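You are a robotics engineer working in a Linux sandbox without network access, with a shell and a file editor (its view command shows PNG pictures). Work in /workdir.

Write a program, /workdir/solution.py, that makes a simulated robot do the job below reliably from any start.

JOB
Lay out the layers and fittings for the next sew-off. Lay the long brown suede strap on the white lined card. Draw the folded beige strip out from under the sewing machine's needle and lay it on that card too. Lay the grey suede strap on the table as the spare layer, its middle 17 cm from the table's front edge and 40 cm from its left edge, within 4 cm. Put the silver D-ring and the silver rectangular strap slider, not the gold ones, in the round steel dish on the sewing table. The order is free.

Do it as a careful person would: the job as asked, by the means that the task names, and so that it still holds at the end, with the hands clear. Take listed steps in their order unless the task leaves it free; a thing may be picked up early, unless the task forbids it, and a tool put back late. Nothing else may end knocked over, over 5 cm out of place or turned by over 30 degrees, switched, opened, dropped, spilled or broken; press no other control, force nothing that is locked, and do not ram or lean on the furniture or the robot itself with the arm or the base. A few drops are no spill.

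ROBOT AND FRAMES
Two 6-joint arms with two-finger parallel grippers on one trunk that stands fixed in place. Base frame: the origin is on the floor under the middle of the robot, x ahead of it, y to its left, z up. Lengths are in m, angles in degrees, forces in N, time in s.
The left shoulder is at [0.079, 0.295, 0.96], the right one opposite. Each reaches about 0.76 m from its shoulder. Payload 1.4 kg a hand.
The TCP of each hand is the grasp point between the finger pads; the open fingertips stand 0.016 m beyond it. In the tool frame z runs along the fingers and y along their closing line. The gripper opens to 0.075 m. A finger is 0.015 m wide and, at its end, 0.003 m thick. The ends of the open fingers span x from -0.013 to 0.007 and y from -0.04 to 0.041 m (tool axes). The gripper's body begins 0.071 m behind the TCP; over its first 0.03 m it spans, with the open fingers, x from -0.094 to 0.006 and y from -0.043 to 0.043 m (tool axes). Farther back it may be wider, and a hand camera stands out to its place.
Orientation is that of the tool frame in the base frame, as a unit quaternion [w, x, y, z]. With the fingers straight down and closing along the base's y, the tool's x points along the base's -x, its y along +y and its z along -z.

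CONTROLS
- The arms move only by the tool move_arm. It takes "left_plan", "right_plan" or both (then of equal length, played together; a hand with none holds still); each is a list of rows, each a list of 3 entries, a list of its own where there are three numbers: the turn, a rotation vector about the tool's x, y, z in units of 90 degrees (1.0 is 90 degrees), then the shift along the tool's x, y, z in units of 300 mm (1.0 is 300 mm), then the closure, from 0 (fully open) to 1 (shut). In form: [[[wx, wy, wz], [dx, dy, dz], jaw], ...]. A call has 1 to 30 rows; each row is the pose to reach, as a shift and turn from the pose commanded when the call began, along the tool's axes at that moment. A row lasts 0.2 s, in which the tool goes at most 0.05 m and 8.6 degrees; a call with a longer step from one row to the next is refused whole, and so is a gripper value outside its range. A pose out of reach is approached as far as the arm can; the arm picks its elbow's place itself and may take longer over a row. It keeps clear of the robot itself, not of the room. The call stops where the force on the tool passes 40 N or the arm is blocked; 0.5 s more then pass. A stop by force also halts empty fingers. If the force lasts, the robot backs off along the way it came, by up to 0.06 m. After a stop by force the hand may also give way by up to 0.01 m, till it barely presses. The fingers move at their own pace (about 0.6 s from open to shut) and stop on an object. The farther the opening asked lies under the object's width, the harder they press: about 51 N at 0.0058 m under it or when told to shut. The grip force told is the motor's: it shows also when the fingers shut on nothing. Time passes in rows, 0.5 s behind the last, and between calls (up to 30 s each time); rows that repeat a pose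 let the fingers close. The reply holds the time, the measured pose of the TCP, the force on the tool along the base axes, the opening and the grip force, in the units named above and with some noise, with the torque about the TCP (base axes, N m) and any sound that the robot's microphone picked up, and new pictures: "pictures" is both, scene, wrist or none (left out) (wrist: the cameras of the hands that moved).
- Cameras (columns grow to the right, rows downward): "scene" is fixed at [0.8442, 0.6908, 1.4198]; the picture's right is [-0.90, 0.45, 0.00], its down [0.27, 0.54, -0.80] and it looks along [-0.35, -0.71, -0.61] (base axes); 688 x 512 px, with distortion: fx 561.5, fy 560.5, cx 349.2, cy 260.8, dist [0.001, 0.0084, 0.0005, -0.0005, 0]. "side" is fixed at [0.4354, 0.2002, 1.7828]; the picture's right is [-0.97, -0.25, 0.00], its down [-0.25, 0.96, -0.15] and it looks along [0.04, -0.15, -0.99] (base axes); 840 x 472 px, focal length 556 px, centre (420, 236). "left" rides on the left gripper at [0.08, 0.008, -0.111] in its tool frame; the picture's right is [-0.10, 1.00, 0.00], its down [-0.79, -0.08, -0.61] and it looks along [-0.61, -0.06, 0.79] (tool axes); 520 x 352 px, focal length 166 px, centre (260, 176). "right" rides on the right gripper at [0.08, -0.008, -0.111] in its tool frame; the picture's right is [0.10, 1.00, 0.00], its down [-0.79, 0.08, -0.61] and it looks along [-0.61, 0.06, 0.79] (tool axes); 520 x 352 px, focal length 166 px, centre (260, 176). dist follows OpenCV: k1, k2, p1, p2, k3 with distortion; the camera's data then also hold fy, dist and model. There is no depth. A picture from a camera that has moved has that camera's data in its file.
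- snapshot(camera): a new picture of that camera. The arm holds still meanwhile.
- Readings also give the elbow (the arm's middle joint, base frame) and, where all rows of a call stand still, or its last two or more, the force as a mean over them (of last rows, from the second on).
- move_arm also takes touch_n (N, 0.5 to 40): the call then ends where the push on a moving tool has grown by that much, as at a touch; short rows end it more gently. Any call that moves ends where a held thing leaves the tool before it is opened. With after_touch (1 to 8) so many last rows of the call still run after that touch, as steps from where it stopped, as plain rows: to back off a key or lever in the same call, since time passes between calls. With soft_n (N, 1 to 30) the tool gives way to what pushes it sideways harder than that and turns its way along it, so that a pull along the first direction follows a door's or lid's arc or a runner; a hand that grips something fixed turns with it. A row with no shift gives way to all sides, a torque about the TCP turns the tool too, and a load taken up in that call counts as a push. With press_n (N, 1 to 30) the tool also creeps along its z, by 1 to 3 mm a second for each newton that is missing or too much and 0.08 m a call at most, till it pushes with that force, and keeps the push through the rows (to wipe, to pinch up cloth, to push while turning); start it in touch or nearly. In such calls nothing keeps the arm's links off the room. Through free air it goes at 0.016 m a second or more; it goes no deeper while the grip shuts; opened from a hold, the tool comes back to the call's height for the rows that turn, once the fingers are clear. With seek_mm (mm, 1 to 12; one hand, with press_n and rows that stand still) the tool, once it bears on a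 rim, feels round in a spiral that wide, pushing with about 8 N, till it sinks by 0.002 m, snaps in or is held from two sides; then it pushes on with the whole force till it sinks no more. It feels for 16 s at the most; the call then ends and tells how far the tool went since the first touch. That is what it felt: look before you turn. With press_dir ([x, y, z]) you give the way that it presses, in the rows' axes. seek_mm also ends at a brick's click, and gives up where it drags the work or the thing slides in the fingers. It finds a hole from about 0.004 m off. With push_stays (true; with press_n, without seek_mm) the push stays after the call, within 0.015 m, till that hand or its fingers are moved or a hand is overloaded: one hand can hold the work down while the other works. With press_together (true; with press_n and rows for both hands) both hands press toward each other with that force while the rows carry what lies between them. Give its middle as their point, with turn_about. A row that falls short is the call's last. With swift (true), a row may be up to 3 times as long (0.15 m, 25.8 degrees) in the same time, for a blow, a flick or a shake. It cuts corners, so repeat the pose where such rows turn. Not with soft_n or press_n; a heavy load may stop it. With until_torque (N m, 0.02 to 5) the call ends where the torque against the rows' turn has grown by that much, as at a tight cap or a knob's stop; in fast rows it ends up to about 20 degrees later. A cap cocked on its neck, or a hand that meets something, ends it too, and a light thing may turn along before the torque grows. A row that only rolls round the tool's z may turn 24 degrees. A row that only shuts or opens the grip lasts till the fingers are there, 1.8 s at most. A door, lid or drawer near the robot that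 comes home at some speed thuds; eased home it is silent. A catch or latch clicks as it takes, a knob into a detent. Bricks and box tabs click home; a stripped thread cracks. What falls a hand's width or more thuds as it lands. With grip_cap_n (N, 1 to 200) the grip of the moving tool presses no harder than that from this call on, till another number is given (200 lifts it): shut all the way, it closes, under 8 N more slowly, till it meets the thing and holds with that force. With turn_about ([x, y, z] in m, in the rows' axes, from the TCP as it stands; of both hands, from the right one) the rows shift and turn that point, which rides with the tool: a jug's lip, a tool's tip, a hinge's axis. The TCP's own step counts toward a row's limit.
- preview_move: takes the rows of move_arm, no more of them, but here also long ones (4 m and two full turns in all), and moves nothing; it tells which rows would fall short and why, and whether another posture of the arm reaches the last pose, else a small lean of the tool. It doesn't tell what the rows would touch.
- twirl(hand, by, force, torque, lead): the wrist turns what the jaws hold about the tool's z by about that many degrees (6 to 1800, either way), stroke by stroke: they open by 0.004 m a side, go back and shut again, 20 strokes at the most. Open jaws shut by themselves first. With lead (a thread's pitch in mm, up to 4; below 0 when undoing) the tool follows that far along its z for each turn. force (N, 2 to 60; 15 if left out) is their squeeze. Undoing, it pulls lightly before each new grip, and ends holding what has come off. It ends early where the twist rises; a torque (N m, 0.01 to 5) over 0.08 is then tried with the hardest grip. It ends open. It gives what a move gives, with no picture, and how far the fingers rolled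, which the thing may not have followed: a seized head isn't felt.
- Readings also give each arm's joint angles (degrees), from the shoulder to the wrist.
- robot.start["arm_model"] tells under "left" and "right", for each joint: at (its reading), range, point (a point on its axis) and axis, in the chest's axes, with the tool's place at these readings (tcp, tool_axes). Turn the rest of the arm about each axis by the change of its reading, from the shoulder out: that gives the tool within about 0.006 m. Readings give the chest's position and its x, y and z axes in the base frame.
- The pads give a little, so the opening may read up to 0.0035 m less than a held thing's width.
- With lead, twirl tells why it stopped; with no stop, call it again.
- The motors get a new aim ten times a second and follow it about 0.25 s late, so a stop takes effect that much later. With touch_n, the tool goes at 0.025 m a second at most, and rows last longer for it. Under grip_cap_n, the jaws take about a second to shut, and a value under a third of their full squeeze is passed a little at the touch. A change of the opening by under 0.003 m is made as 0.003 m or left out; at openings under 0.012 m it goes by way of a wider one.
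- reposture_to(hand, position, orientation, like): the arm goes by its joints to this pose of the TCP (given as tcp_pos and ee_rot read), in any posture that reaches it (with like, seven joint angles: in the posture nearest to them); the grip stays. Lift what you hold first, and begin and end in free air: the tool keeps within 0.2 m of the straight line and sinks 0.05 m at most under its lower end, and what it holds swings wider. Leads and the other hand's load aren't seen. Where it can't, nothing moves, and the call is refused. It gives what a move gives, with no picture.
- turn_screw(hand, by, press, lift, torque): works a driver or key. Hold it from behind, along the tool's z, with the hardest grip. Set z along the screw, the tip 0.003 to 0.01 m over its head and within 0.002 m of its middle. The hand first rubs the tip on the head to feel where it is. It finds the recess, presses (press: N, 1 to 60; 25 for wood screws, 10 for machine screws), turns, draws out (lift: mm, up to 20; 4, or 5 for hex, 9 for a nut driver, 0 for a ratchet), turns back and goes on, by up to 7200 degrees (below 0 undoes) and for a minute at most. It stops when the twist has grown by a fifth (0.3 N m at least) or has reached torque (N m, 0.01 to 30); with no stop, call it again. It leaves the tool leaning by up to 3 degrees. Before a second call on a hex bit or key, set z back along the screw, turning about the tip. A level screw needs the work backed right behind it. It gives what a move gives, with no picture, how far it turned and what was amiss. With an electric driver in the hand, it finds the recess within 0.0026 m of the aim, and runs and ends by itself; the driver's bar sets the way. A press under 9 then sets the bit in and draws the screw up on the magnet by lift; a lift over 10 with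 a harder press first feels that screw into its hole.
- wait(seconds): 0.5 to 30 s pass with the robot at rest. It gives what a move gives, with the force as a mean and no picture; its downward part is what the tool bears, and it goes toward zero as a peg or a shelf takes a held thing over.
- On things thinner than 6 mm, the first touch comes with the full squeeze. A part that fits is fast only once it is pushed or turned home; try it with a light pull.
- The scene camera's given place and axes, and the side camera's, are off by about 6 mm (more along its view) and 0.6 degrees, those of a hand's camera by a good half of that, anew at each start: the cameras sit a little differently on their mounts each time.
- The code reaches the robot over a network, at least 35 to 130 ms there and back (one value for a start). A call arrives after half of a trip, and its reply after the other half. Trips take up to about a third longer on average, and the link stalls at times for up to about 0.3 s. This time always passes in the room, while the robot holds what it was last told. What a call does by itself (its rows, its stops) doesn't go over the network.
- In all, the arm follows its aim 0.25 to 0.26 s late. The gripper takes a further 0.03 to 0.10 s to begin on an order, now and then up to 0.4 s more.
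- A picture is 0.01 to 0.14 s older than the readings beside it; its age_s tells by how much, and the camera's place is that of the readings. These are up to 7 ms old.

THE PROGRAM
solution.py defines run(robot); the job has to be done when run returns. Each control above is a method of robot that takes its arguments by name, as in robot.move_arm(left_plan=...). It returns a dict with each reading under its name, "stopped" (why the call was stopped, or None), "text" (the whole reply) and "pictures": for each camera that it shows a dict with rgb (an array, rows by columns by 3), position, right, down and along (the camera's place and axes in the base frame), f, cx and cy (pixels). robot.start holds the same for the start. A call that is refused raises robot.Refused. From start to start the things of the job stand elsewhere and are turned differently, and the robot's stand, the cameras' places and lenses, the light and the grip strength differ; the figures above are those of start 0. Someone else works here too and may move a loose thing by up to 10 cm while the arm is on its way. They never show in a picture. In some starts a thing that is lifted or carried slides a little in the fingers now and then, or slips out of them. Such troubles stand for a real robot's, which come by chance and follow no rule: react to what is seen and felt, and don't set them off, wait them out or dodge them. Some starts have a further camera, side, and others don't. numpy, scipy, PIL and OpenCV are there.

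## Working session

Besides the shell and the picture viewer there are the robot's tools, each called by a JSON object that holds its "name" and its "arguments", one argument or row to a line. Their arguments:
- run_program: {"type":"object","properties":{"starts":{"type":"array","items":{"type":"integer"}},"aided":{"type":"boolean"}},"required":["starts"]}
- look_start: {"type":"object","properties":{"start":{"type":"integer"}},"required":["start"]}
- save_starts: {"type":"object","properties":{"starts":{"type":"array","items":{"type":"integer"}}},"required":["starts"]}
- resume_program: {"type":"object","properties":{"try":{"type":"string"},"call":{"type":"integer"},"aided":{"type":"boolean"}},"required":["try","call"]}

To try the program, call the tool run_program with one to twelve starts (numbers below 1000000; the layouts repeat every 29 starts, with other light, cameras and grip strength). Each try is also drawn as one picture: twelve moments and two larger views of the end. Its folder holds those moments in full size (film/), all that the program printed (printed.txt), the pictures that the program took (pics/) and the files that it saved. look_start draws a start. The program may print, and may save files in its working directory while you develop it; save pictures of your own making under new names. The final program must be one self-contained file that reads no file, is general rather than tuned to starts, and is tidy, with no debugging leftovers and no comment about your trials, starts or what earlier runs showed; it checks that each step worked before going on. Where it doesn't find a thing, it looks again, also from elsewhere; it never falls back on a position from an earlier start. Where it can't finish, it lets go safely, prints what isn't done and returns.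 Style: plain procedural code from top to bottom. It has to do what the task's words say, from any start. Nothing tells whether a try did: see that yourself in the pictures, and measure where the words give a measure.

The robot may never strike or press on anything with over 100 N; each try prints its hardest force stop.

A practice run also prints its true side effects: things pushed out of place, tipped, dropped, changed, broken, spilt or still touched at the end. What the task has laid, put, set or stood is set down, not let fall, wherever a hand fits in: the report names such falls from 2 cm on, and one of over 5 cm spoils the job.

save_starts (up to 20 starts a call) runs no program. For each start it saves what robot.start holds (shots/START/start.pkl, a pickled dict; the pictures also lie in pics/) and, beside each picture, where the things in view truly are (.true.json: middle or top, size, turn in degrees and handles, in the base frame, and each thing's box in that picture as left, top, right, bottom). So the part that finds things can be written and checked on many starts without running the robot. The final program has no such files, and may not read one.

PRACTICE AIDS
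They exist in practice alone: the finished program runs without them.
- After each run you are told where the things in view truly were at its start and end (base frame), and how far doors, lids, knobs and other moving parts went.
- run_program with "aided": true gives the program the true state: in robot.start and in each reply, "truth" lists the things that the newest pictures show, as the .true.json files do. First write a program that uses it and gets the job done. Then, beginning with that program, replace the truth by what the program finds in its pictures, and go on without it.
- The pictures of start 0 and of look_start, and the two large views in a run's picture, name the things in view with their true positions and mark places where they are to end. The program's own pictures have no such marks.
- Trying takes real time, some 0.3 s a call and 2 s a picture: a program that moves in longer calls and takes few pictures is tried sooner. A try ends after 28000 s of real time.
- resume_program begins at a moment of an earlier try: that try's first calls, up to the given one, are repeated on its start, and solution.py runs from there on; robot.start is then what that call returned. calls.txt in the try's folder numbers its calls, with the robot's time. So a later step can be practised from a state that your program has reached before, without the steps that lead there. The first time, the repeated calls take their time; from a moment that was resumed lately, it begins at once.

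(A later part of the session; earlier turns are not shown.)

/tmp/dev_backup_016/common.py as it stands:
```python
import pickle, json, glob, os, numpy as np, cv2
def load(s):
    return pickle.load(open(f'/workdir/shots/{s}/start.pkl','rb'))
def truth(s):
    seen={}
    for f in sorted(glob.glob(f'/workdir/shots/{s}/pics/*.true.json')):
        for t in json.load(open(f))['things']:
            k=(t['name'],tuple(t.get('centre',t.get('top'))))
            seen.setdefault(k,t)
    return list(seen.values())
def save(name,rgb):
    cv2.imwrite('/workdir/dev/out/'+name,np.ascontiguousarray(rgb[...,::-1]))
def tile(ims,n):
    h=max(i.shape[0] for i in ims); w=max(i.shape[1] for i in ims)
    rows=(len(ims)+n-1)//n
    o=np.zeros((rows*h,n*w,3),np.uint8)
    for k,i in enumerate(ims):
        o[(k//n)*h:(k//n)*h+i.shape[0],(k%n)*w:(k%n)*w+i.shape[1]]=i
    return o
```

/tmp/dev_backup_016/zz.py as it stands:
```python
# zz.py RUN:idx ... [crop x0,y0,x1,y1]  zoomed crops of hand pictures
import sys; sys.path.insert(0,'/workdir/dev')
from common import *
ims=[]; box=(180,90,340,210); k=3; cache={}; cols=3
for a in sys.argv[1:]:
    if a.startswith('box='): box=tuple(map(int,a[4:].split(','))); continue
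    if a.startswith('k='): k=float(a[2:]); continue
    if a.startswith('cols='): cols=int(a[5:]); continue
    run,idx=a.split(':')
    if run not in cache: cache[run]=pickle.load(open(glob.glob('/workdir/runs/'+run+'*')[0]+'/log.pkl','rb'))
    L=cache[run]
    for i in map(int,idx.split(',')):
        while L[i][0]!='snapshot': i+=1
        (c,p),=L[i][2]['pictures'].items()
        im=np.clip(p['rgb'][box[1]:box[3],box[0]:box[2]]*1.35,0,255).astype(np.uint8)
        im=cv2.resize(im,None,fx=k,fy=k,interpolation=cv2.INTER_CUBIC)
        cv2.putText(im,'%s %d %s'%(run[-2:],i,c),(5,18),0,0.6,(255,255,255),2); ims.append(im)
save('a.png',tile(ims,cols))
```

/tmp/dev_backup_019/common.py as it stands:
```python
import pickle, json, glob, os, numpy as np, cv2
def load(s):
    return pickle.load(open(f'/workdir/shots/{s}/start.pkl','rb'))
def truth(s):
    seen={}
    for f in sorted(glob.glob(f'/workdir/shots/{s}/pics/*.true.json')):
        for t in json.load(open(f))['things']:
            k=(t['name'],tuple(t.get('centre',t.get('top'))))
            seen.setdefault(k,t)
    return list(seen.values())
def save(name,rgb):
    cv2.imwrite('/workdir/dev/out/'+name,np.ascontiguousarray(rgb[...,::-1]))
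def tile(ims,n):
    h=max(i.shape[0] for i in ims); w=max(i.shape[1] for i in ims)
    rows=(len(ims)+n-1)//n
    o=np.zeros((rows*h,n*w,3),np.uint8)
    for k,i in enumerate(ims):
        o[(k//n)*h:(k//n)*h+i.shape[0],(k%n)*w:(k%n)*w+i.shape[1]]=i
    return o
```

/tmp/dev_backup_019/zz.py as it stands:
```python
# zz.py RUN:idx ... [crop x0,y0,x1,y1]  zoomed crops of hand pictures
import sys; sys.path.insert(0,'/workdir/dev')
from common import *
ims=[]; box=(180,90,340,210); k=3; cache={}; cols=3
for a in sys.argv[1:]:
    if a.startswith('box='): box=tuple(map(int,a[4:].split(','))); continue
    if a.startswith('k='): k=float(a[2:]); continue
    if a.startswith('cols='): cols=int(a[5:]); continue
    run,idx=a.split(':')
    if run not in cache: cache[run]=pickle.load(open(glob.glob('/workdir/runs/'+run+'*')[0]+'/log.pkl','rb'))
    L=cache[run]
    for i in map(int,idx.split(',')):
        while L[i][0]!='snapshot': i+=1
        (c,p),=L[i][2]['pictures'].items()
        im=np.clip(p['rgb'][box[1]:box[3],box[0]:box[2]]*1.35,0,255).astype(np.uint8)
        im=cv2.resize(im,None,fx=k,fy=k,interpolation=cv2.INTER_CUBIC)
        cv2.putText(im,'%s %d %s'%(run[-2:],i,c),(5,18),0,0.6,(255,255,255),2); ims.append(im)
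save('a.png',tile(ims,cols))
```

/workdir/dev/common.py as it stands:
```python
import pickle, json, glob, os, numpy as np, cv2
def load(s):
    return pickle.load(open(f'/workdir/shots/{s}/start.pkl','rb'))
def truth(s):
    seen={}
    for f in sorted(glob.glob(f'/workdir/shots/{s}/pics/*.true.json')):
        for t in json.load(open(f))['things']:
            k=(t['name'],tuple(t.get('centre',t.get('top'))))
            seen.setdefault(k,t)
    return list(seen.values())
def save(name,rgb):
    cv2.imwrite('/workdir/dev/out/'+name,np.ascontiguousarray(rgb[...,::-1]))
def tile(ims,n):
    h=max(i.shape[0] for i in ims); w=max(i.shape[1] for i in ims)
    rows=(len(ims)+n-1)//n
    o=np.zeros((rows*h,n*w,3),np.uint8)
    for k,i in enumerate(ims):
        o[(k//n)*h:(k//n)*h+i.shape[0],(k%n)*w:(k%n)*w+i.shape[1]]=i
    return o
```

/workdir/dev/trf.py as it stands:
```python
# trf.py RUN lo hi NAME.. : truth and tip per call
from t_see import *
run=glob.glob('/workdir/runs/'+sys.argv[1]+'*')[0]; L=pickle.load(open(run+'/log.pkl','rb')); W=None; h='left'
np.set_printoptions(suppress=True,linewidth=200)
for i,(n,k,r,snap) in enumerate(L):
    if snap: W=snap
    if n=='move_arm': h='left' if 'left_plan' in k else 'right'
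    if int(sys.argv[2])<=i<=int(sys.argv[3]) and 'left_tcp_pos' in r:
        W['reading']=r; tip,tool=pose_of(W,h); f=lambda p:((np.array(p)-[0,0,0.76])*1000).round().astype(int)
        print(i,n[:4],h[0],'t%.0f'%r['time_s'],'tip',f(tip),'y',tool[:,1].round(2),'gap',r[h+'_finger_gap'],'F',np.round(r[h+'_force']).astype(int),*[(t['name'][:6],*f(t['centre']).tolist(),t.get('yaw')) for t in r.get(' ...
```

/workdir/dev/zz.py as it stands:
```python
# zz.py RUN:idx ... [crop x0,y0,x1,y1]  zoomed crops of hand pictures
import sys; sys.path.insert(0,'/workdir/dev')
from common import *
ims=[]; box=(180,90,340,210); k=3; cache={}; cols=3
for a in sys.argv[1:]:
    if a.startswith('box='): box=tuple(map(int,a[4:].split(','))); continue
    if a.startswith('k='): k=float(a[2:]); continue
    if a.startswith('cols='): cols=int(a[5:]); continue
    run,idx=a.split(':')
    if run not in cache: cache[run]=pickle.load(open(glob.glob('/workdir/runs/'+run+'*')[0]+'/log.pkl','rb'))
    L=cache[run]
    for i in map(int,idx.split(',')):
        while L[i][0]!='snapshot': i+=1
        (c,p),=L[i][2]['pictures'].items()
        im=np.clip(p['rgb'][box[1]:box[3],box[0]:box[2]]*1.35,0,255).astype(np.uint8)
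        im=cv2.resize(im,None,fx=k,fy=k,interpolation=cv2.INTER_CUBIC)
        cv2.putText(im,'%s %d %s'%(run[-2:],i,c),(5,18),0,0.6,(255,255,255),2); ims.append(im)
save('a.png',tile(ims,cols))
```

```bash
cd /workdir/dev; grep '  find' ../runs/033_start23[467]/say.txt | awk -F: '{split($2,a," "); if (a[1]<66) print}' | cut -c9-150; python3 zz.py box=100,40,420,300 k=1.6 033_start234:39 033_start236:40 033_start237:39 033_start237:67
```

```text
033_start234/say.txt:36   find scene dish (array([ 0.505, -0.246, -0.076]), np.float64(0.84))
033_start234/say.txt:36   find right dish (array([ 0.505, -0.246, -0.076]), 0.63)
033_start234/say.txt:36   find left dish (array([ 0.505, -0.246, -0.076]), np.float64(0.83))
033_start234/say.txt:36   find side dish (array([ 0.505, -0.246, -0.076]), np.float64(0.92))
033_start234/say.txt:36   find left dish (array([ 0.505, -0.246, -0.076]), 0.02)
033_start234/say.txt:36   find left dish (array([ 0.505, -0.246, -0.076]), 0.09)
033_start234/say.txt:36   find left dish (array([ 0.505, -0.246, -0.076]), 0.05)
033_start234/say.txt:36   find left dish (array([ 0.505, -0.246, -0.076]), np.float64(0.8))
033_start234/say.txt:36   find left dish (array([ 0.505, -0.246, -0.076]), 0.77)
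033_start234/say.txt:36   find right dish (array([ 0.505, -0.246, -0.076]), np.float64(0.9))
033_start234/say.txt:36   find right dish (array([ 0.505, -0.246, -0.076]), np.float64(0.95))
033_start234/say.txt:36   find right dish (array([ 0.505, -0.246, -0.076]), np.float64(0.97))
033_start234/say.txt:36   find right dish (array([ 0.505, -0.246, -0.076]), np.float64(0.97))
033_start234/say.txt:36   find right dish (array([ 0.505, -0.246, -0.076]), 0.57)
033_start234/say.txt:36   find scene dish (array([ 0.505, -0.246, -0.076]), np.float64(0.85))
033_start234/say.txt:36   find side dish (array([ 0.505, -0.246, -0.076]), np.float64(0.89))
033_start234/say.txt:39   find right dish (array([ 0.505, -0.246, -0.076]), 0.7)
033_start234/say.txt:39   find right D-ring (array([ 0.411, -0.103,  3.851]), 0.92)
033_start234/say.txt:54   find right D-ring (array([ 0.438, -0.033,  3.904]), 0.96)
033_start234/say.txt:57   find right D-ring (array([ 0.437, -0.031,  3.956]), 0.95)
033_start234/say.txt:60   find right D-ring (array([ 0.44 , -0.033,  3.93 ]), 0.9)
033_start234/say.txt:63   find right D-ring (array([ 0.438, -0.034,  3.982]), 0.89)
033_start236/say.txt:36   find scene dish (array([ 0.584, -0.141,  0.057]), np.float64(0.88))
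033_start236/say.txt:36   find right dish (array([ 0.584, -0.141,  0.057]), np.float64(0.77))
033_start236/say.txt:36   find left dish (array([ 0.584, -0.141,  0.057]), 0.35)
033_start236/say.txt:36   find side dish (array([ 0.584, -0.141,  0.057]), np.float64(0.9))
033_start236/say.txt:36   find left dish (array([ 0.584, -0.141,  0.057]), 0.07)
033_start236/say.txt:36   find left dish (array([ 0.333,  0.043, -0.1  ]), np.float64(0.27))
033_start236/say.txt:36   find left dish (array([ 0.584, -0.141,  0.057]), 0.09)
033_start236/say.txt:36   find left dish (array([ 0.584, -0.141,  0.057]), 0.59)
033_start236/say.txt:36   find left dish (array([ 0.584, -0.141,  0.057]), np.float64(0.81))
033_start236/say.txt:36   find right dish (array([ 0.584, -0.141,  0.057]), np.float64(0.71))
033_start236/say.txt:36   find right dish (array([ 0.584, -0.141,  0.057]), np.float64(0.7))
033_start236/say.txt:36   find right dish (array([ 0.584, -0.141,  0.057]), np.float64(0.77))
033_start236/say.txt:36   find right dish (array([ 0.584, -0.141,  0.057]), np.float64(0.72))
033_start236/say.txt:36   find right dish (array([ 0.584, -0.141,  0.057]), np.float64(0.78))
033_start236/say.txt:36   find scene dish (array([ 0.584, -0.141,  0.057]), np.float64(0.89))
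033_start236/say.txt:36   find side dish (array([ 0.584, -0.141,  0.057]), np.float64(0.91))
033_start236/say.txt:39   find right dish (array([ 0.584, -0.141,  0.057]), 0.08)
033_start236/say.txt:40   find scene dish (array([ 0.584, -0.141,  0.057]), np.float64(0.87))
033_start236/say.txt:40   find right D-ring (array([ 0.404, -0.178,  4.743]), 0.82)
033_start236/say.txt:56   find right D-ring (array([ 0.509, -0.132,  4.455]), 0.42)
033_start236/say.txt:59   find right D-ring (array([ 0.504, -0.053,  2.989]), 0.51)
033_start236/say.txt:62   find right D-ring (array([ 0.517, -0.039,  5.843]), 0.48)
033_start236/say.txt:65   find right dish (array([ 0.584, -0.141,  0.057]), np.float64(0.7))
033_start237/say.txt:36   find scene dish (array([ 0.486, -0.307, -0.081]), np.float64(0.87))
033_start237/say.txt:36   find right dish (array([ 0.486, -0.307, -0.081]), 0.34)
033_start237/say.txt:36   find left dish (array([ 0.486, -0.307, -0.081]), np.float64(0.82))
033_start237/say.txt:36   find side dish (array([ 0.486, -0.307, -0.081]), np.float64(0.87))
033_start237/say.txt:36   find left dish (array([ 0.486, -0.307, -0.081]), 0.0)
033_start237/say.txt:36   find left dish (array([ 0.486, -0.307, -0.081]), 0.0)
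033_start237/say.txt:36   find left dish (array([ 0.486, -0.307, -0.081]), 0.0)
033_start237/say.txt:36   find left dish (array([ 0.486, -0.307, -0.081]), np.float64(0.84))
033_start237/say.txt:36   find left dish (array([ 0.486, -0.307, -0.081]), 0.39)
033_start237/say.txt:36   find right dish (array([ 0.486, -0.307, -0.081]), np.float64(0.71))
033_start237/say.txt:36   find right dish (array([ 0.428, -0.23 , -0.081]), np.float64(0.78))
033_start237/say.txt:36   find right dish (array([ 0.428, -0.23 , -0.081]), np.float64(0.91))
033_start237/say.txt:36   find right dish (array([ 0.428, -0.23 , -0.081]), np.float64(0.96))
033_start237/say.txt:36   find right dish (array([ 0.428, -0.23 , -0.081]), 0.4)
033_start237/say.txt:36   find scene dish (array([ 0.428, -0.23 , -0.081]), np.float64(0.79))
033_start237/say.txt:36   find side dish (array([ 0.428, -0.23 , -0.081]), np.float64(0.86))
033_start237/say.txt:39   find right dish (array([ 0.428, -0.23 , -0.081]), np.float64(0.76))
033_start237/say.txt:39   find right D-ring (array([ 0.358, -0.286,  2.589]), 0.77)
033_start237/say.txt:58   find right dish (array([ 0.412, -0.228, -0.16 ]), np.float64(0.89))
033_start237/say.txt:58   find right D-ring (array([ 0.354, -0.285,  1.437]), 0.77)
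033_start237/say.txt:61   find right dish (array([ 0.412, -0.228, -0.16 ]), np.float64(0.88))
033_start237/say.txt:61   find right D-ring (array([ 0.354, -0.288,  2.589]), 0.82)
033_start237/say.txt:64   find right dish (array([ 0.412, -0.228, -0.16 ]), np.float64(0.91))
033_start237/say.txt:64   find right D-ring (array([ 0.355, -0.29 ,  2.406]), 0.7)
```

```bash
cd /workdir/dev; sed -n '/===== beige/,$p' ../runs/033_start236/say.txt | grep -v 'D-ring\|dish' | cut -c1-200 | head -60;  python3 trf.py 033_start236 165 215 folded | cut -c1-150
```

```text
174 ===== beige strip
174 pinch beige strip left cost 4.9 tilt 70 offset -0.055
181 touch [-0.0026  0.002  -0.0128] 0 -0.013
182 gap 0.0343 4.3 [ 0.0034 -0.0007  0.0073]
186 drawn 0.0342 [-0.0694  0.0005  0.0047]
190 pinch beige strip left cost 2.1 tilt 59 offset -0.029
199 touch [ 0.0019 -0.001   0.0053] 2 0.02
200 STOP stopped in row 1 (left hand): the held thing left the tool; the commanded pose is now the measured one
200 SHORT []
200 PRINT Mishap: the left hand was stopped (stopped in row 1 (left hand): the held thing left the tool; the commanded pose is now the measured one).
205   find scene card (array([0.607, 0.065, 1.942]), 0.62)
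205 ===== beige strip
218 strip end [0.7512 0.0502 0.0048] 0.05265297457504059 [ 0.374 -0.63 ]
221   find left beige strip (array([0.722, 0.372, 0.476]), 0.01)
224   find left beige strip (array([0.665, 0.285, 0.162]), 0.02)
227   find left beige strip (array([0.725, 0.066, 1.576]), 0.12)
230   find left beige strip (array([0.723, 0.029, 1.445]), 0.49)
230 pinch beige strip left cost inf tilt -25 offset -0.040
230 PRINT Mishap: no hand can get at the beige strip.
234   find scene beige strip (array([0.597, 0.063, 1.916]), 0.45)
234   find scene card (array([0.607, 0.065, 1.942]), 0.64)
234 ===== final
235   find scene beige strip (array([0.672, 0.004, 2.597]), 0.25)
235   find scene brown strap (array([0.596, 0.063, 1.89 ]), 0.81)
235   find scene card (array([0.607, 0.065, 1.942]), 0.64)
236   find side beige strip (array([0.698, 0.025, 1.523]), 0.1)
236   find side brown strap (array([0.596, 0.067, 1.942]), 0.83)
236   find side card (array([0.607, 0.065, 1.942]), 0.56)
239   find left beige strip (array([0.729, 0.013, 1.   ]), 0.52)
239   find left brown strap (array([0.602, 0.067, 1.995]), 0.84)
239   find left card (array([0.607, 0.065, 1.942]), 0.58)
242   find left beige strip (array([0.734, 0.026, 1.052]), 0.55)
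242   find left brown strap (array([0.6  , 0.069, 1.995]), 0.84)
242   find left card (array([0.607, 0.065, 1.942]), 0.57)
245   find left beige strip (array([ 0.719, -0.005,  1.34 ]), 0.53)
245   find left brown strap (array([0.602, 0.061, 1.968]), 0.84)
245   find left card (array([0.607, 0.065, 1.942]), 0.63)
247   find scene grey strap (array([ 0.543,  0.277, -0.048]), 0.82)
433 ===== beige strip
433 pinch beige strip left cost inf tilt -25 offset -0.040
433 PRINT Mishap: no hand can get at the beige strip.
437   find scene beige strip (array([0.67 , 0.004, 2.623]), 0.25)
437   find scene card (array([0.607, 0.065, 1.942]), 0.62)
438   find side beige strip (array([0.588, 0.068, 1.942]), 0.46)
438   find side card (array([0.607, 0.065, 1.942]), 0.56)
438 ===== final
439   find scene beige strip (array([0.669, 0.004, 2.597]), 0.27)
439   find scene brown strap (array([0.596, 0.063, 1.89 ]), 0.81)
439   find scene card (array([0.607, 0.065, 1.942]), 0.64)
440   find side beige strip (array([0.587, 0.072, 1.968]), 0.46)
440   find side brown strap (array([0.596, 0.067, 1.942]), 0.83)
440   find side card (array([0.607, 0.065, 1.942]), 0.56)
441   find scene grey strap (array([ 0.543,  0.277, -0.048]), 0.82)
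445 ===== final
447   find scene beige strip (array([0.598, 0.06 , 1.942]), 0.45)
447   find scene brown strap (array([0.596, 0.063, 1.89 ]), 0.81)
447   find scene card (array([0.607, 0.065, 1.942]), 0.64)
448   find scene grey strap (array([ 0.543,  0.277, -0.048]), 0.82)
452 cpu 143 real 1254
165 move l t279 tip [547 278   5] y [-0.  1. -0.] gap 0.0032 F [-3  0  2] ('folded', 802, 0, 70, None) 
166 move l t280 tip [547 279   4] y [-0.  1. -0.] gap 0.0032 F [ 7 -1  4] ('folded', 802, 0, 70, None) 
167 move l t280 tip [547 279   4] y [-0.  1. -0.] gap 0.0032 F [ 1 -1  5] ('folded', 802, 0, 70, None) 
168 move l t282 tip [546 279   6] y [-0.  1. -0.] gap 0.0032 F [-9  0  0] ('folded', 802, 0, 70, None) 
169 move l t282 tip [546 278  10] y [-0.  1. -0.] gap 0.0032 F [ 2  0 -1] ('folded', 802, 0, 70, None) 
170 move l t284 tip [545 279   8] y [-0.  1.  0.] gap 0.0461 F [6 0 0] ('folded', 802, 0, 70, None) 
171 move l t286 tip [537 279  69] y [-0.  1. -0.] gap 0.0461 F [-4  1 -1] ('folded', 802, 0, 70, None) 
172 move l t290 tip [295 480 238] y [-0.62  0.79  0.02] gap 0.0461 F [2 0 1] ('folded', 802, 0, 70, None) 
174 move l t300 tip [657  15  85] y [ 0.25  0.97 -0.  ] gap 0.0461 F [-2  1  2] ('folded', 802, 0, 70, None) 
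175 move l t301 tip [657  14  86] y [ 0.25  0.97 -0.  ] gap 0.0621 F [-4  4  1] ('folded', 802, 0, 70, None) 
176 move l t308 tip [753   9  94] y [ 0.25  0.97 -0.01] gap 0.0621 F [-5  2  2] ('folded', 802, 0, 70, None) 
177 move l t309 tip [751  13  76] y [0.26 0.97 0.  ] gap 0.0621 F [-4  2  2] ('folded', 802, 0, 70, None) 
178 move l t309 tip [750  13  77] y [0.26 0.97 0.  ] gap 0.0621 F [-5  2  1] ('folded', 802, 0, 70, None) 
179 move l t310 tip [753  13  81] y [0.25 0.97 0.  ] gap 0.0621 F [-3  1  3] ('folded', 802, 0, 70, None) 
180 move l t311 tip [749  14  53] y [0.25 0.97 0.  ] gap 0.0621 F [ 4 -1 -2] ('folded', 802, 0, 70, None) 
181 move l t314 tip [755  11  73] y [ 0.25  0.97 -0.01] gap 0.0343 F [ 5 -3  0] ('folded', 802, -2, 76, None) 
182 move l t319 tip [718  14  76] y [0.26 0.97 0.01] gap 0.0342 F [13 -6 -3] ('folded', 767, 4, 73, None) 
183 move l t322 tip [661  13  78] y [0.26 0.97 0.01] gap 0.0342 F [ 7 -3 -3] ('folded', 706, 6, 78, None) 
184 move l t324 tip [684   9  82] y [ 0.25  0.97 -0.  ] gap 0.0342 F [-7  3  2] ('folded', 729, -3, 84, None) 
185 move l t325 tip [685  12  78] y [ 0.26  0.97 -0.  ] gap 0.0342 F [-6  2  1] ('folded', 730, 0, 80, None) 
186 move l t326 tip [685  12  78] y [ 0.25  0.97 -0.  ] gap 0.0621 F [-5  2  2] ('folded', 731, 4, 70, None) 
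187 move l t327 tip [684  13  77] y [0.26 0.97 0.  ] gap 0.0621 F [ 2 -1 -2] ('folded', 731, 4, 70, None) 
188 move l t328 tip [685  12  86] y [0.25 0.97 0.  ] gap 0.0621 F [ 2  0 -2] ('folded', 731, 4, 70, None) 
189 move l t329 tip [686  12  88] y [ 0.25  0.97 -0.  ] gap 0.0621 F [ 3 -2 -4] ('folded', 731, 4, 70, None) 
190 move l t332 tip [689  12  97] y [ 0.18  0.98 -0.  ] gap 0.0621 F [ 1  0 -1] ('folded', 731, 4, 70, None) 
191 move l t334 tip [709  11  86] y [ 0.17  0.99 -0.  ] gap 0.0621 F [-13   7   1] ('folded', 731, 4, 70, None) 
192 move l t334 tip [708  12  81] y [0.17 0.99 0.  ] gap 0.0621 F [-4  3  1] ('folded', 731, 4, 70, None) 
193 move l t335 tip [708  12  77] y [ 0.17  0.99 -0.  ] gap 0.0621 F [-2  0  2] ('folded', 731, 4, 70, None) 
194 move l t336 tip [708  12  74] y [ 0.17  0.99 -0.  ] gap 0.0621 F [-1  0  2] ('folded', 731, 4, 70, None) 
195 move l t337 tip [712  12  72] y [ 0.17  0.99 -0.  ] gap 0.0621 F [ 8 -5  0] ('folded', 731, 4, 70, None) 
196 move l t337 tip [710  13  71] y [0.17 0.99 0.  ] gap 0.0621 F [-3  2  3] ('folded', 731, 4, 70, None) 
197 move l t338 tip [710  14  71] y [ 0.17  0.99 -0.  ] gap 0.0621 F [-10   4   3] ('folded', 731, 4, 70, None) 
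198 move l t339 tip [710  12  71] y [ 0.17  0.99 -0.  ] gap 0.0621 F [-13   6   4] ('folded', 731, 4, 70, None) 
199 move l t341 tip [701   9  56] y [ 0.18  0.98 -0.  ] gap 0.0 F [0 0 0] ('folded', 702, 18, 26, None) 
200 wait l t343 tip [701   9  56] y [ 0.18  0.98 -0.  ] gap 0.0 F [ 0  1 -1] ('folded', 702, 18, 26, None) 
201 move l t344 tip [702  10  56] y [ 0.18  0.98 -0.  ] gap 0.055 F [ 1 -1  1] ('folded', 702, 14, 19, None) 
202 move l t347 tip [651  22  75] y [0.18 0.98 0.01] gap 0.055 F [12 -6 -4] ('folded', 701, 14, 19, None) 
203 move l t352 tip [295 482 243] y [-0.62  0.79  0.02] gap 0.055 F [-3 -1 -2] ('folded', 701, 14, 19, None) 
207 move r t358 tip [637   9 154] y [0.   1.   0.01] gap 0.0747 F [-7 -6 -1] ('folded', 701, 14, 19, None) 
208 wait r t360 tip [637   9 155] y [0.   1.   0.01] gap 0.0747 F [-7 -4 -2] ('folded', 701, 14, 19, None) 
210 move r t362 tip [656 -51 140] y [-0.57  0.82  0.01] gap 0.0747 F [11  5  0] ('folded', 701, 14, 19, None) 
211 wait r t364 tip [656 -52 140] y [-0.57  0.82  0.01] gap 0.0747 F [7 3 1] ('folded', 701, 14, 19, None) 
213 move r t368 tip [ 307 -457  241] y [ 0.6  0.8 -0. ] gap 0.0747 F [-2  2 -2] ('folded', 701, 14, 19, None) 
214 move l t373 tip [655  77 155] y [0.56 0.83 0.  ] gap 0.055 F [-6  3 -1] ('folded', 701, 14, 19, None) 
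215 move l t374 tip [655  77 155] y [0.56 0.83 0.  ] gap 0.075 F [-6  2  0] ('folded', 701, 14, 19, None) 
```

```bash
cd /workdir/dev; sed -n '/===== beige/,$p' ../runs/033_start237/say.txt | grep -v 'D-ring\|dish' | cut -c1-200 | head -32;  python3 trf.py 033_start237 262 310 folded | cut -c1-150 | head -60
```

```text
199 ===== beige strip
199 pinch beige strip right cost 0.1 tilt 64 offset -0.051
210 touch [0.0007 0.0011 0.0058] 2 0.012
211 gap 0.0038 3.4 [0.0073 0.003  0.0152]
217 drawn 0.0006 [-0.0717 -0.0001  0.0027]
221 pinch beige strip right cost 0.1 tilt 44 offset -0.029
229 touch [ 0.0012 -0.      0.0057] 2 0.011
230 gap 0.0 39.7 [ 0.0012 -0.0011  0.0055]
230 PRINT Mishap: the fingers missed the beige strip.
235   find scene card (array([ 0.418, -0.001,  2.679]), 0.66)
235 ===== beige strip
248 strip end [ 0.6271 -0.0977 -0.0027] 0.48993428325254934 [ 0.304 -0.668]
248 pinch beige strip right cost 0.1 tilt 46 offset -0.029
260 touch [-0.0003 -0.0013  0.0033] 2 0.02
261 gap 0.0 42.4 [0.0003 0.0001 0.0036]
261 PRINT Mishap: the fingers missed the beige strip.
266   find scene card (array([ 0.418, -0.001,  2.679]), 0.66)
266 ===== beige strip
280 strip end [ 0.6032 -0.0656 -0.0027] 0.04379183150767444 [ 0.28  -0.636]
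285   find left beige strip (array([0.662, 0.26 , 0.39 ]), 0.01)
288   find left beige strip (array([0.692, 0.12 , 0.599]), 0.0)
291   find left beige strip (array([ 0.631, -0.066, -0.107]), 0.22)
294   find left beige strip (array([ 0.619, -0.077,  1.332]), 0.73)
294 pinch beige strip right cost 3.7 tilt 45 offset -0.040
300   find right beige strip (array([ 0.631, -0.042,  1.254]), 0.55)
300 pinch beige strip left cost inf tilt -25 offset -0.040
300 PRINT Mishap: no hand can get at the beige strip.
305   find scene beige strip (array([ 0.627, -0.101,  1.411]), 0.54)
305   find scene card (array([ 0.418, -0.001,  2.679]), 0.66)
306   find side beige strip (array([ 0.625, -0.087,  1.437]), 0.92)
306   find side card (array([ 0.418, -0.001,  2.679]), 0.63)
311   find right beige strip (array([ 0.622, -0.089,  1.359]), 0.54)
262 move r t399 tip [662 -97  76] y [0.   1.   0.01] gap 0.0547 F [-4 -1  0] ('folded', 684, -97, 71, None) 
263 move r t400 tip [ 626 -109   89] y [ 0.03  1.   -0.05] gap 0.0547 F [ 6  2 -1] ('folded', 684, -97, 70, None) 
264 move r t405 tip [ 291 -454  236] y [ 0.57  0.82 -0.04] gap 0.0547 F [-4  4 -4] ('folded', 632, -88, 9, None) 
268 move r t410 tip [ 598 -106  151] y [ 0.04  1.   -0.05] gap 0.0547 F [-6 -4 -1] ('folded', 632, -88, 9, None) 
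269 move r t411 tip [ 598 -106  151] y [ 0.04  1.   -0.05] gap 0.0748 F [-2 -2  0] ('folded', 632, -88, 9, None) 
270 wait r t412 tip [ 598 -106  151] y [ 0.04  1.   -0.05] gap 0.0748 F [-3 -1  0] ('folded', 632, -88, 9, None) 
272 move r t414 tip [ 604 -133  144] y [-0.31  0.95 -0.05] gap 0.0748 F [4 2 0] ('folded', 632, -88, 9, None) 
273 move r t416 tip [ 599 -129  162] y [-0.34  0.94 -0.  ] gap 0.0748 F [ 0  0 -3] ('folded', 632, -88, 9, None) 
274 wait r t417 tip [ 599 -129  162] y [-0.34  0.94 -0.  ] gap 0.0748 F [ 0  1 -2] ('folded', 632, -88, 9, None) 
276 move r t419 tip [603 -98 152] y [ 0.11  0.99 -0.04] gap 0.0748 F [-4 -2 -1] ('folded', 632, -88, 9, None) 
277 move r t421 tip [593 -90 153] y [ 0.1   0.99 -0.03] gap 0.0748 F [8 4 0] ('folded', 632, -88, 9, None) 
278 wait r t422 tip [593 -89 154] y [ 0.1   0.99 -0.02] gap 0.0748 F [3 2 0] ('folded', 632, -88, 9, None) 
280 move r t427 tip [ 289 -454  236] y [ 0.57  0.82 -0.04] gap 0.0748 F [-2  3 -4] ('folded', 632, -88, 9, None) 
281 move l t430 tip [468 473 142] y [-0.01  1.    0.01] gap 0.0459 F [-6 -3 -2] ('folded', 632, -88, 9, None) 
282 move l t431 tip [468 473 142] y [-0.01  1.    0.01] gap 0.0749 F [-2  0  0] ('folded', 632, -88, 9, None) 
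283 wait l t433 tip [468 473 142] y [-0.01  1.    0.01] gap 0.0749 F [0 0 0] ('folded', 632, -88, 9, None) 
285 move l t436 tip [477 283 135] y [-0.77  0.64  0.01] gap 0.0749 F [9 1 2] ('folded', 632, -88, 9, None) 
286 wait l t437 tip [477 283 135] y [-0.77  0.64  0.01] gap 0.0749 F [5 0 1] ('folded', 632, -88, 9, None) 
288 move l t442 tip [478 151 142] y [0.76 0.65 0.01] gap 0.0749 F [-5  2 -1] ('folded', 632, -88, 9, None) 
289 wait l t444 tip [478 151 142] y [0.76 0.65 0.01] gap 0.0749 F [-6  2 -1] ('folded', 632, -88, 9, None) 
291 move l t447 tip [446 -41 136] y [ 0.    1.   -0.01] gap 0.0749 F [ 4 -3  2] ('folded', 632, -88, 9, None) 
292 wait l t449 tip [446 -41 135] y [ 0.  1. -0.] gap 0.0749 F [0 2 1] ('folded', 632, -88, 9, None) 
294 move l t456 tip [296 475 241] y [-0.59  0.81  0.01] gap 0.0749 F [-2 -2 -2] ('folded', 632, -88, 9, None) 
295 move r t461 tip [ 615 -134   38] y [-0.86  0.52 -0.03] gap 0.0748 F [-6 -2  1] ('folded', 632, -88, 9, None) 
296 move r t463 tip [ 609 -115   44] y [-0.88  0.48  0.  ] gap 0.0748 F [ 6  1 -3] ('folded', 632, -88, 9, None) 
297 move r t464 tip [ 610 -115   53] y [-0.88  0.47 -0.  ] gap 0.0748 F [11  1 -2] ('folded', 632, -88, 9, None) 
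298 wait r t465 tip [ 610 -114   52] y [-0.88  0.47 -0.  ] gap 0.0748 F [ 6  1 -1] ('folded', 632, -88, 9, None) 
300 wait r t469 tip [ 610 -114   53] y [-0.88  0.47 -0.  ] gap 0.0748 F [ 5  0 -1] ('folded', 632, -88, 9, None) 
301 move r t470 tip [ 610 -114   53] y [-0.88  0.47 -0.  ] gap 0.0748 F [ 6  1 -1] ('folded', 632, -88, 9, None) 
302 move r t472 tip [ 593 -160   71] y [-0.87  0.5  -0.01] gap 0.0748 F [ 2  0 -1] ('folded', 632, -88, 9, None) 
303 move r t476 tip [ 290 -453  233] y [ 0.56  0.83 -0.02] gap 0.0748 F [ 0  1 -3] ('folded', 632, -88, 9, None) 
306 move r t482 tip [569 -51 103] y [ 0.04  1.   -0.05] gap 0.0748 F [-9 -6 -2] ('folded', 632, -88, 9, None) 
307 move r t483 tip [557 -43 102] y [ 0.01  1.   -0.02] gap 0.0748 F [ 0 -1 -3] ('folded', 632, -88, 9, None) 
308 move r t484 tip [557 -43 102] y [ 0.    1.   -0.03] gap 0.0748 F [ 1  0 -3] ('folded', 632, -88, 9, None) 
309 wait r t486 tip [557 -43 102] y [ 0.    1.   -0.03] gap 0.0748 F [ 0  0 -2] ('folded', 632, -88, 9, None) 
```

```bash
cd /workdir/dev; python3 trf.py 033_start237 199 262 folded | cut -c1-150 | head -52; echo; grep -h -A2 'pinch beige' ../runs/02[57]*/say.txt ../runs/03[123]*/say.txt | grep -v '^--' | awk '/pinch/{printf "\n%s t%s c%s ", substr($5,1,1), $9, $7} /touch/{gsub(/[\[\]]/," "); printf "z%.0f st%s lag%.0f ", $5*1000,$6,$7*1000} /gap/{gsub(/[\[\]]/," "); printf "gap%.1f d(%.0f,%.0f,%.0f)", $3*1000,$5*1000,$6*1000,$7*1000}' | awk 'NF{printf "%-50s", $0; if (++n%2==0) print ""}'
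```

```text
199 move r t313 tip [ 608 -115   64] y [ 0.04  1.   -0.05] gap 0.0748 F [-5 -3  1] ('folded', 752, -100, 70, None) 
200 move r t314 tip [605 -94  74] y [-0.    1.   -0.01] gap 0.0748 F [ 4  2 -2] ('folded', 752, -100, 70, None) 
201 move r t315 tip [603 -95  84] y [0. 1. 0.] gap 0.0748 F [ 3  1 -1] ('folded', 752, -100, 70, None) 
202 move r t316 tip [601 -96  82] y [0. 1. 0.] gap 0.0617 F [ 4  2 -2] ('folded', 752, -100, 70, None) 
203 move r t320 tip [ 704 -108   69] y [ 0.03  1.   -0.04] gap 0.0617 F [-6 -2  1] ('folded', 752, -100, 71, None) 
204 move r t321 tip [ 703 -100   69] y [ 0.01  1.   -0.01] gap 0.0617 F [ 6  2 -1] ('folded', 752, -100, 71, None) 
205 move r t322 tip [697 -99  68] y [ 0.  1. -0.] gap 0.0617 F [ 6  2 -2] ('folded', 752, -100, 71, None) 
206 move r t322 tip [ 695 -100   69] y [-0.  1. -0.] gap 0.0617 F [ 9  5 -2] ('folded', 752, -100, 71, None) 
207 move r t323 tip [695 -99  70] y [-0.  1. -0.] gap 0.0617 F [ 0  0 -2] ('folded', 752, -100, 71, None) 
208 move r t324 tip [696 -98  69] y [-0.  1. -0.] gap 0.0617 F [1 0 0] ('folded', 752, -100, 71, None) 
209 move r t325 tip [698 -97  72] y [-0.  1.  0.] gap 0.0617 F [-4 -3  2] ('folded', 752, -100, 71, None) 
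210 move r t330 tip [704 -95  81] y [0.01 1.   0.02] gap 0.0038 F [-1 -1  1] ('folded', 755, -99, 75, None) 
211 move r t332 tip [ 684 -106   82] y [ 0.03  1.   -0.03] gap 0.0038 F [4 2 0] ('folded', 734, -112, 73, None) 
212 move r t335 tip [ 617 -108   70] y [ 0.02  1.   -0.06] gap 0.0008 F [ 5  1 -3] ('folded', 661, -119, 76, None) 
213 move r t336 tip [ 642 -103   76] y [ 0.03  1.   -0.04] gap 0.0007 F [-6 -2  3] ('folded', 689, -113, 80, None) 
214 move r t337 tip [636 -97  75] y [ 0.    1.   -0.02] gap 0.0006 F [5 2 0] ('folded', 683, -107, 77, None) 
215 move r t338 tip [633 -96  79] y [ 0.  1. -0.] gap 0.0006 F [ 5  3 -3] ('folded', 681, -100, 78, None) 
216 move r t339 tip [633 -95  84] y [-0.  1.  0.] gap 0.0006 F [-1  0 -2] ('folded', 681, -99, 81, None) 
217 move r t340 tip [632 -94  84] y [-0.  1.  0.] gap 0.0622 F [ 4  0 -2] ('folded', 684, -97, 71, None) 
218 move r t342 tip [ 635 -104   75] y [ 0.02  1.   -0.05] gap 0.0622 F [-6 -2  2] ('folded', 684, -97, 71, None) 
219 move r t343 tip [633 -99  79] y [ 0.01  1.   -0.03] gap 0.0622 F [ 0 -1 -2] ('folded', 684, -97, 71, None) 
220 move r t344 tip [635 -93  97] y [0.   1.   0.01] gap 0.0622 F [ 3  2 -3] ('folded', 684, -97, 71, None) 
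221 move r t347 tip [ 634 -108   84] y [ 0.03  1.   -0.06] gap 0.0622 F [-6 -2 -1] ('folded', 684, -97, 71, None) 
222 move r t348 tip [ 654 -108   73] y [ 0.04  1.   -0.05] gap 0.0622 F [-12  -5   0] ('folded', 684, -97, 70, None) 
223 move r t349 tip [ 649 -101   69] y [ 0.    1.   -0.02] gap 0.0622 F [ 3  1 -1] ('folded', 684, -97, 70, None) 
224 move r t350 tip [645 -99  72] y [-0.    1.   -0.01] gap 0.0622 F [ 0  0 -1] ('folded', 684, -97, 70, None) 
225 move r t351 tip [648 -98  83] y [0. 1. 0.] gap 0.0622 F [ 2  1 -1] ('folded', 684, -97, 70, None) 
226 move r t352 tip [647 -97  80] y [-0.  1.  0.] gap 0.0622 F [ 6  2 -1] ('folded', 684, -97, 70, None) 
227 move r t352 tip [648 -96  79] y [-0.  1.  0.] gap 0.0622 F [-5 -2 -1] ('folded', 684, -97, 70, None) 
228 move r t353 tip [649 -98  79] y [0.01 1.   0.01] gap 0.0622 F [-3 -2 -1] ('folded', 684, -97, 70, None) 
229 move r t355 tip [649 -99  79] y [0.01 1.   0.01] gap 0.0 F [ 1  0 -1] ('folded', 684, -97, 70, None) 
230 wait r t357 tip [649 -99  79] y [0.01 1.   0.01] gap 0.0 F [1 1 0] ('folded', 684, -97, 70, None) 
231 move r t358 tip [648 -98  79] y [0.01 1.   0.01] gap 0.0552 F [0 1 0] ('folded', 684, -97, 70, None) 
232 move r t360 tip [ 612 -108   93] y [ 0.03  1.   -0.05] gap 0.0552 F [ 9  3 -1] ('folded', 684, -97, 71, None) 
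233 move r t364 tip [ 288 -456  233] y [ 0.57  0.82 -0.04] gap 0.0552 F [ 2  1 -2] ('folded', 684, -97, 71, None) 
237 move r t369 tip [ 598 -107  152] y [ 0.05  1.   -0.05] gap 0.0552 F [-5 -3  0] ('folded', 684, -97, 71, None) 
238 move r t371 tip [ 598 -109  152] y [ 0.05  1.   -0.05] gap 0.075 F [ 1  0 -1] ('folded', 684, -97, 71, None) 
239 wait r t372 tip [ 598 -109  152] y [ 0.05  1.   -0.05] gap 0.075 F [1 0 0] ('folded', 684, -97, 71, None) 
241 move r t374 tip [ 603 -135  142] y [-0.31  0.95 -0.06] gap 0.075 F [1 0 0] ('folded', 684, -97, 71, None) 
242 move r t376 tip [ 600 -126  169] y [-0.35  0.94 -0.  ] gap 0.075 F [6 3 2] ('folded', 684, -97, 71, None) 
243 wait r t377 tip [ 600 -126  169] y [-0.35  0.94 -0.  ] gap 0.075 F [5 2 1] ('folded', 684, -97, 71, None) 
245 move r t379 tip [599 -97 151] y [ 0.11  0.99 -0.05] gap 0.075 F [-11  -6  -3] ('folded', 684, -97, 71, None) 
246 wait r t381 tip [599 -97 151] y [ 0.11  0.99 -0.05] gap 0.075 F [-6 -4 -2] ('folded', 684, -97, 71, None) 
248 move r t384 tip [ 646 -109   86] y [ 0.04  1.   -0.05] gap 0.075 F [-6 -2  1] ('folded', 684, -97, 71, None) 
249 move r t385 tip [ 646 -109   87] y [ 0.03  1.   -0.05] gap 0.062 F [-2  0  1] ('folded', 684, -97, 71, None) 
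250 move r t387 tip [ 667 -107   75] y [ 0.03  1.   -0.05] gap 0.062 F [-4 -2  0] ('folded', 684, -97, 71, None) 
251 move r t388 tip [ 663 -100   71] y [ 0.    1.   -0.01] gap 0.062 F [ 1  1 -1] ('folded', 684, -97, 71, None) 
252 move r t388 tip [660 -98  71] y [-0.    1.   -0.01] gap 0.062 F [6 2 0] ('folded', 684, -97, 71, None) 
253 move r t389 tip [660 -99  76] y [ 0.    1.   -0.01] gap 0.062 F [ 1  0 -2] ('folded', 684, -97, 71, None) 
254 move r t390 tip [661 -97  81] y [-0.  1. -0.] gap 0.062 F [-1 -1 -2] ('folded', 684, -97, 71, None) 
255 move r t391 tip [663 -96  81] y [-0.  1.  0.] gap 0.062 F [ 7  4 -1] ('folded', 684, -97, 71, None) 
256 move r t392 tip [661 -98  79] y [0.01 1.   0.01] gap 0.062 F [ 1  0 -1] ('folded', 684, -97, 71, None) 

r t66 c0.3 z1 st2 lag9 gap36.5 d(3,0,3)           r t51 c0.7 z-1 st0 lag3 gap6.4 d(1,1,-1)          
l t66 c0.4 z5 st2 lag9 gap36.7 d(2,-1,5)          l t51 c1.2 z-4 st0 lag-5 gap4.8 d(5,-5,10)        
r t64 c0.1 z1 st1 lag4 gap37.6 d(1,1,0)           r t40 c0.1 z-6 st0 lag-15 gap4.8 d(-0,-0,8)       
r t64 c0.1 z0 st1 lag10 gap36.5 d(3,1,1)          r t44 c0.2 z-8 st0 lag-6 gap5.2 d(-1,0,4)         
r t64 c0.2 z6 st2 lag17 gap36.7 d(2,-0,5)         r t44 c0.3 z1 st1 lag11 gap3.5 d(10,4,16)         
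r t64 c0.1 z-0 st1 lag9 gap36.6 d(3,0,-0)         r t40 c0.3 z-20 st0 lag-15 gap5.1 d(-1,-1,-4)     
l t5 c1.2                                         l t5 c1.3                                         
l t5 c1.3                                         l t5 c1.2                                         
l t5 c1.3                                         r t66 c1.4 z2 st2 lag14 gap36.5 d(2,1,3)          
r t56 c1.4 z-2 st0 lag-3 gap4.8 d(7,2,14)         r t64 c0.1 z0 st1 lag12 gap36.5 d(3,0,0)          
r t40 c0.2 z-0 st1 lag10 gap5.0 d(1,-0,-0)        l t67 c2.9 z4 st2 lag32 gap36.2 d(2,-2,3)         
l t59 c1.8 z-2 st0 lag-2 gap4.9 d(1,-0,-1)        r t64 c0.1 z1 st1 lag2 gap36.5 d(4,1,3)           
r t44 c0.1 z-4 st0 lag4 gap4.9 d(-1,0,-5)         r t70 c5.1 z3 st2 lag18 gap29.6 d(2,1,2)          
r t59 c2.1 z6 st2 lag6 gap6.5 d(4,1,8)            r t64 c0.1 z0 st1 lag8 gap36.9 d(3,1,1)           
r t40 c0.1 z-5 st0 lag-7 gap6.9 d(4,0,6)          r t64 c1.1 z-4 st1 lag12 gap38.4 d(3,1,-3)        
r t40 c1.3 z1 st1 lag-5 gap4.5 d(-1,3,10)         l t64 c0.5 z-1 st1 lag8 gap36.9 d(2,0,-0)         
l t40 c0.9 z-2 st0 lag3 gap4.3 d(3,-2,6)          r t64 c0.1 z1 st1 lag8 gap37.8 d(2,2,-0)          
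r t40 c0.3 z-2 st0 lag5 gap4.7 d(9,4,13)          r t64 c0.1 z5 st2 lag15 gap36.7 d(2,0,3)          
r t41 c0.2 z-1 st0 lag6 gap5.1 d(1,1,-3)          l t64 c0.1 z8 st2 lag29 gap37.0 d(3,-1,8)         
l t44 c0.4 z-2 st0 lag-4 gap4.3 d(7,-6,12)        l t29 c2.9                                        
l t29 c2.7 z8 st4 lag21 gap3.5 d(12,-8,15)        r t66 c3.0 z2 st2 lag19 gap37.0 d(2,0,2)          
r t56 c3.0 z-0 st0 lag-2 gap5.1 d(2,0,0)          r t64 c0.1 z-2 st1 lag11 gap38.4 d(3,1,-2)        
r t44 c0.1 z-1 st0 lag7 gap4.0 d(4,3,12)          r t64 c0.1 z2 st1 lag10 gap36.4 d(2,0,3)          
r t44 c0.1 z-1 st0 lag5 gap6.4 d(2,-2,-3)         l t64 c0.1 z8 st2 lag24 gap37.0 d(3,-0,7)         
l t44 c0.4 z-14 st0 lag-16 gap4.1 d(-1,0,-11)     r t70 c4.8                                        
r t67 c4.6 z3 st2 lag15 gap34.2 d(2,-0,4)         r t59 c2.1 z6 st2 lag17 gap0.8 d(8,2,20)          
r t66 c0.6 z2 st2 lag6 gap38.4 d(3,1,2)           r t54 c1.1 z-3 st0 lag-2 gap0.0 d(0,3,-4)         
r t40 c1.5                                        r t40 c1.1 z4 st2 lag15 gap0.6 d(16,6,17)         
r t64 c0.1 z2 st1 lag9 gap36.9 d(3,1,3)           r t40 c0.1 z-3 st0 lag6 gap5.0 d(2,-1,-1)         
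r t64 c0.1 z3 st2 lag13 gap38.3 d(3,-0,3)         r t48 c0.4 z-6 st0 lag-12 gap4.6 d(-2,-1,-3)      
r t64 c0.1 z2 st1 lag10 gap38.3 d(3,2,2)          r t46 c0.3 z-3 st0 lag-4 gap4.6 d(6,4,12)         
r t64 c0.1 z2 st1 lag8 gap36.8 d(3,1,2)           r t46 c0.1 z-8 st0 lag-8 gap4.9 d(-1,1,4)         
l t64 c0.5 z1 st1 lag6 gap36.7 d(4,0,1)           l t40 c0.9 z-1 st0 lag5 gap7.0 d(2,-3,4)          
r t66 c0.6 z0 st1 lag10 gap38.4 d(2,1,0)          r t54 c1.1 z-1 st0 lag-5 gap7.0 d(2,1,14)         
r t64 c0.1 z3 st2 lag14 gap36.8 d(3,2,3)          r t40 c0.1 z-2 st0 lag3 gap4.8 d(2,1,-2)          
r t66 c0.5 z-3 st1 lag8 gap37.0 d(4,1,-2)         r t51 c0.8 z-6 st0 lag-8 gap5.9 d(4,2,8)          
r t64 c0.1 z0 st1 lag13 gap38.4 d(3,1,-0)         r t41 c0.2 z-0 st0 lag-5 gap4.2 d(8,3,14)         
l t59 c0.8 z6 st2 lag15 gap34.6 d(4,-0,6)         l t50 c0.6 z-7 st0 lag-2 gap4.6 d(0,1,-7)         
r t66 c0.2 z1 st1 lag2 gap36.3 d(3,-1,5)          r t50 c0.6 z0 st1 lag-1 gap5.1 d(4,2,1)           
l t64 c0.2 z5 st2 lag25 gap37.1 d(3,-2,5)         l t50 c0.7 z-5 st0 lag2 gap4.9 d(4,-5,6)          
l t66 c0.4 z6 st2 lag13 gap36.7 d(3,-0,6)         l t51 c1.1 z-1 st0 lag-5 gap4.3 d(4,-2,14)        
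r t64 c0.1 z2 st2 lag13 gap36.8 d(4,1,2)          r t41 c0.2 z-1 st0 lag-3 gap4.0 d(1,3,12)         
r t64 c0.1 z4 st2 lag26 gap36.6 d(2,1,4)          r t44 c0.2 z-2 st0 lag-1 gap6.0 d(5,2,11)         
l t64 c0.1 z3 st2 lag16 gap37.2 d(3,-1,3)         l t44 c0.5 z-0 st1 lag0 gap6.8 d(4,-5,12)         
l t64 c0.2 z7 st2 lag12 gap36.9 d(3,-1,7)         l t50 c0.8 z2 st1 lag-2 gap3.2 d(-0,-5,11)        
r t62 c0.8 z3 st2 lag10 gap36.7 d(4,1,3)          r t44 c0.6 z-2 st0 lag-11 gap6.2 d(2,1,12)        
l t64 c0.3 z4 st2 lag9 gap36.7 d(1,0,4)           l t51 c1.1 z-3 st0 lag-11 gap4.6 d(-2,-0,8)       
r t66 c1.4 z3 st2 lag23 gap38.4 d(3,-0,3)         r t56 c1.4 z-1 st0 lag4 gap4.2 d(10,5,15)         
r t64 c0.1 z1 st1 lag12 gap36.7 d(3,1,1)          r t40 c0.1 z-3 st0 lag-0 gap4.4 d(-1,2,6)         
l t70 c4.9 z-13 st0 lag-13 gap34.3 d(3,-1,7)      l t59 c2.1 z5 st2 lag20                           
l t-25 cinf                                       l t-25 cinf                                       
r t64 c0.1 z6 st2 lag12 gap3.8 d(7,3,15)          r t44 c0.1 z6 st2 lag11 gap0.0 d(1,-1,6)          
r t46 c0.1 z3 st2 lag20 gap0.0 d(0,0,4)           r t45 c3.7                                        
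l t-25 cinf                                       l t-25 cinf                                       
l t-25 cinf                                       l t-25 cinf                                       
```

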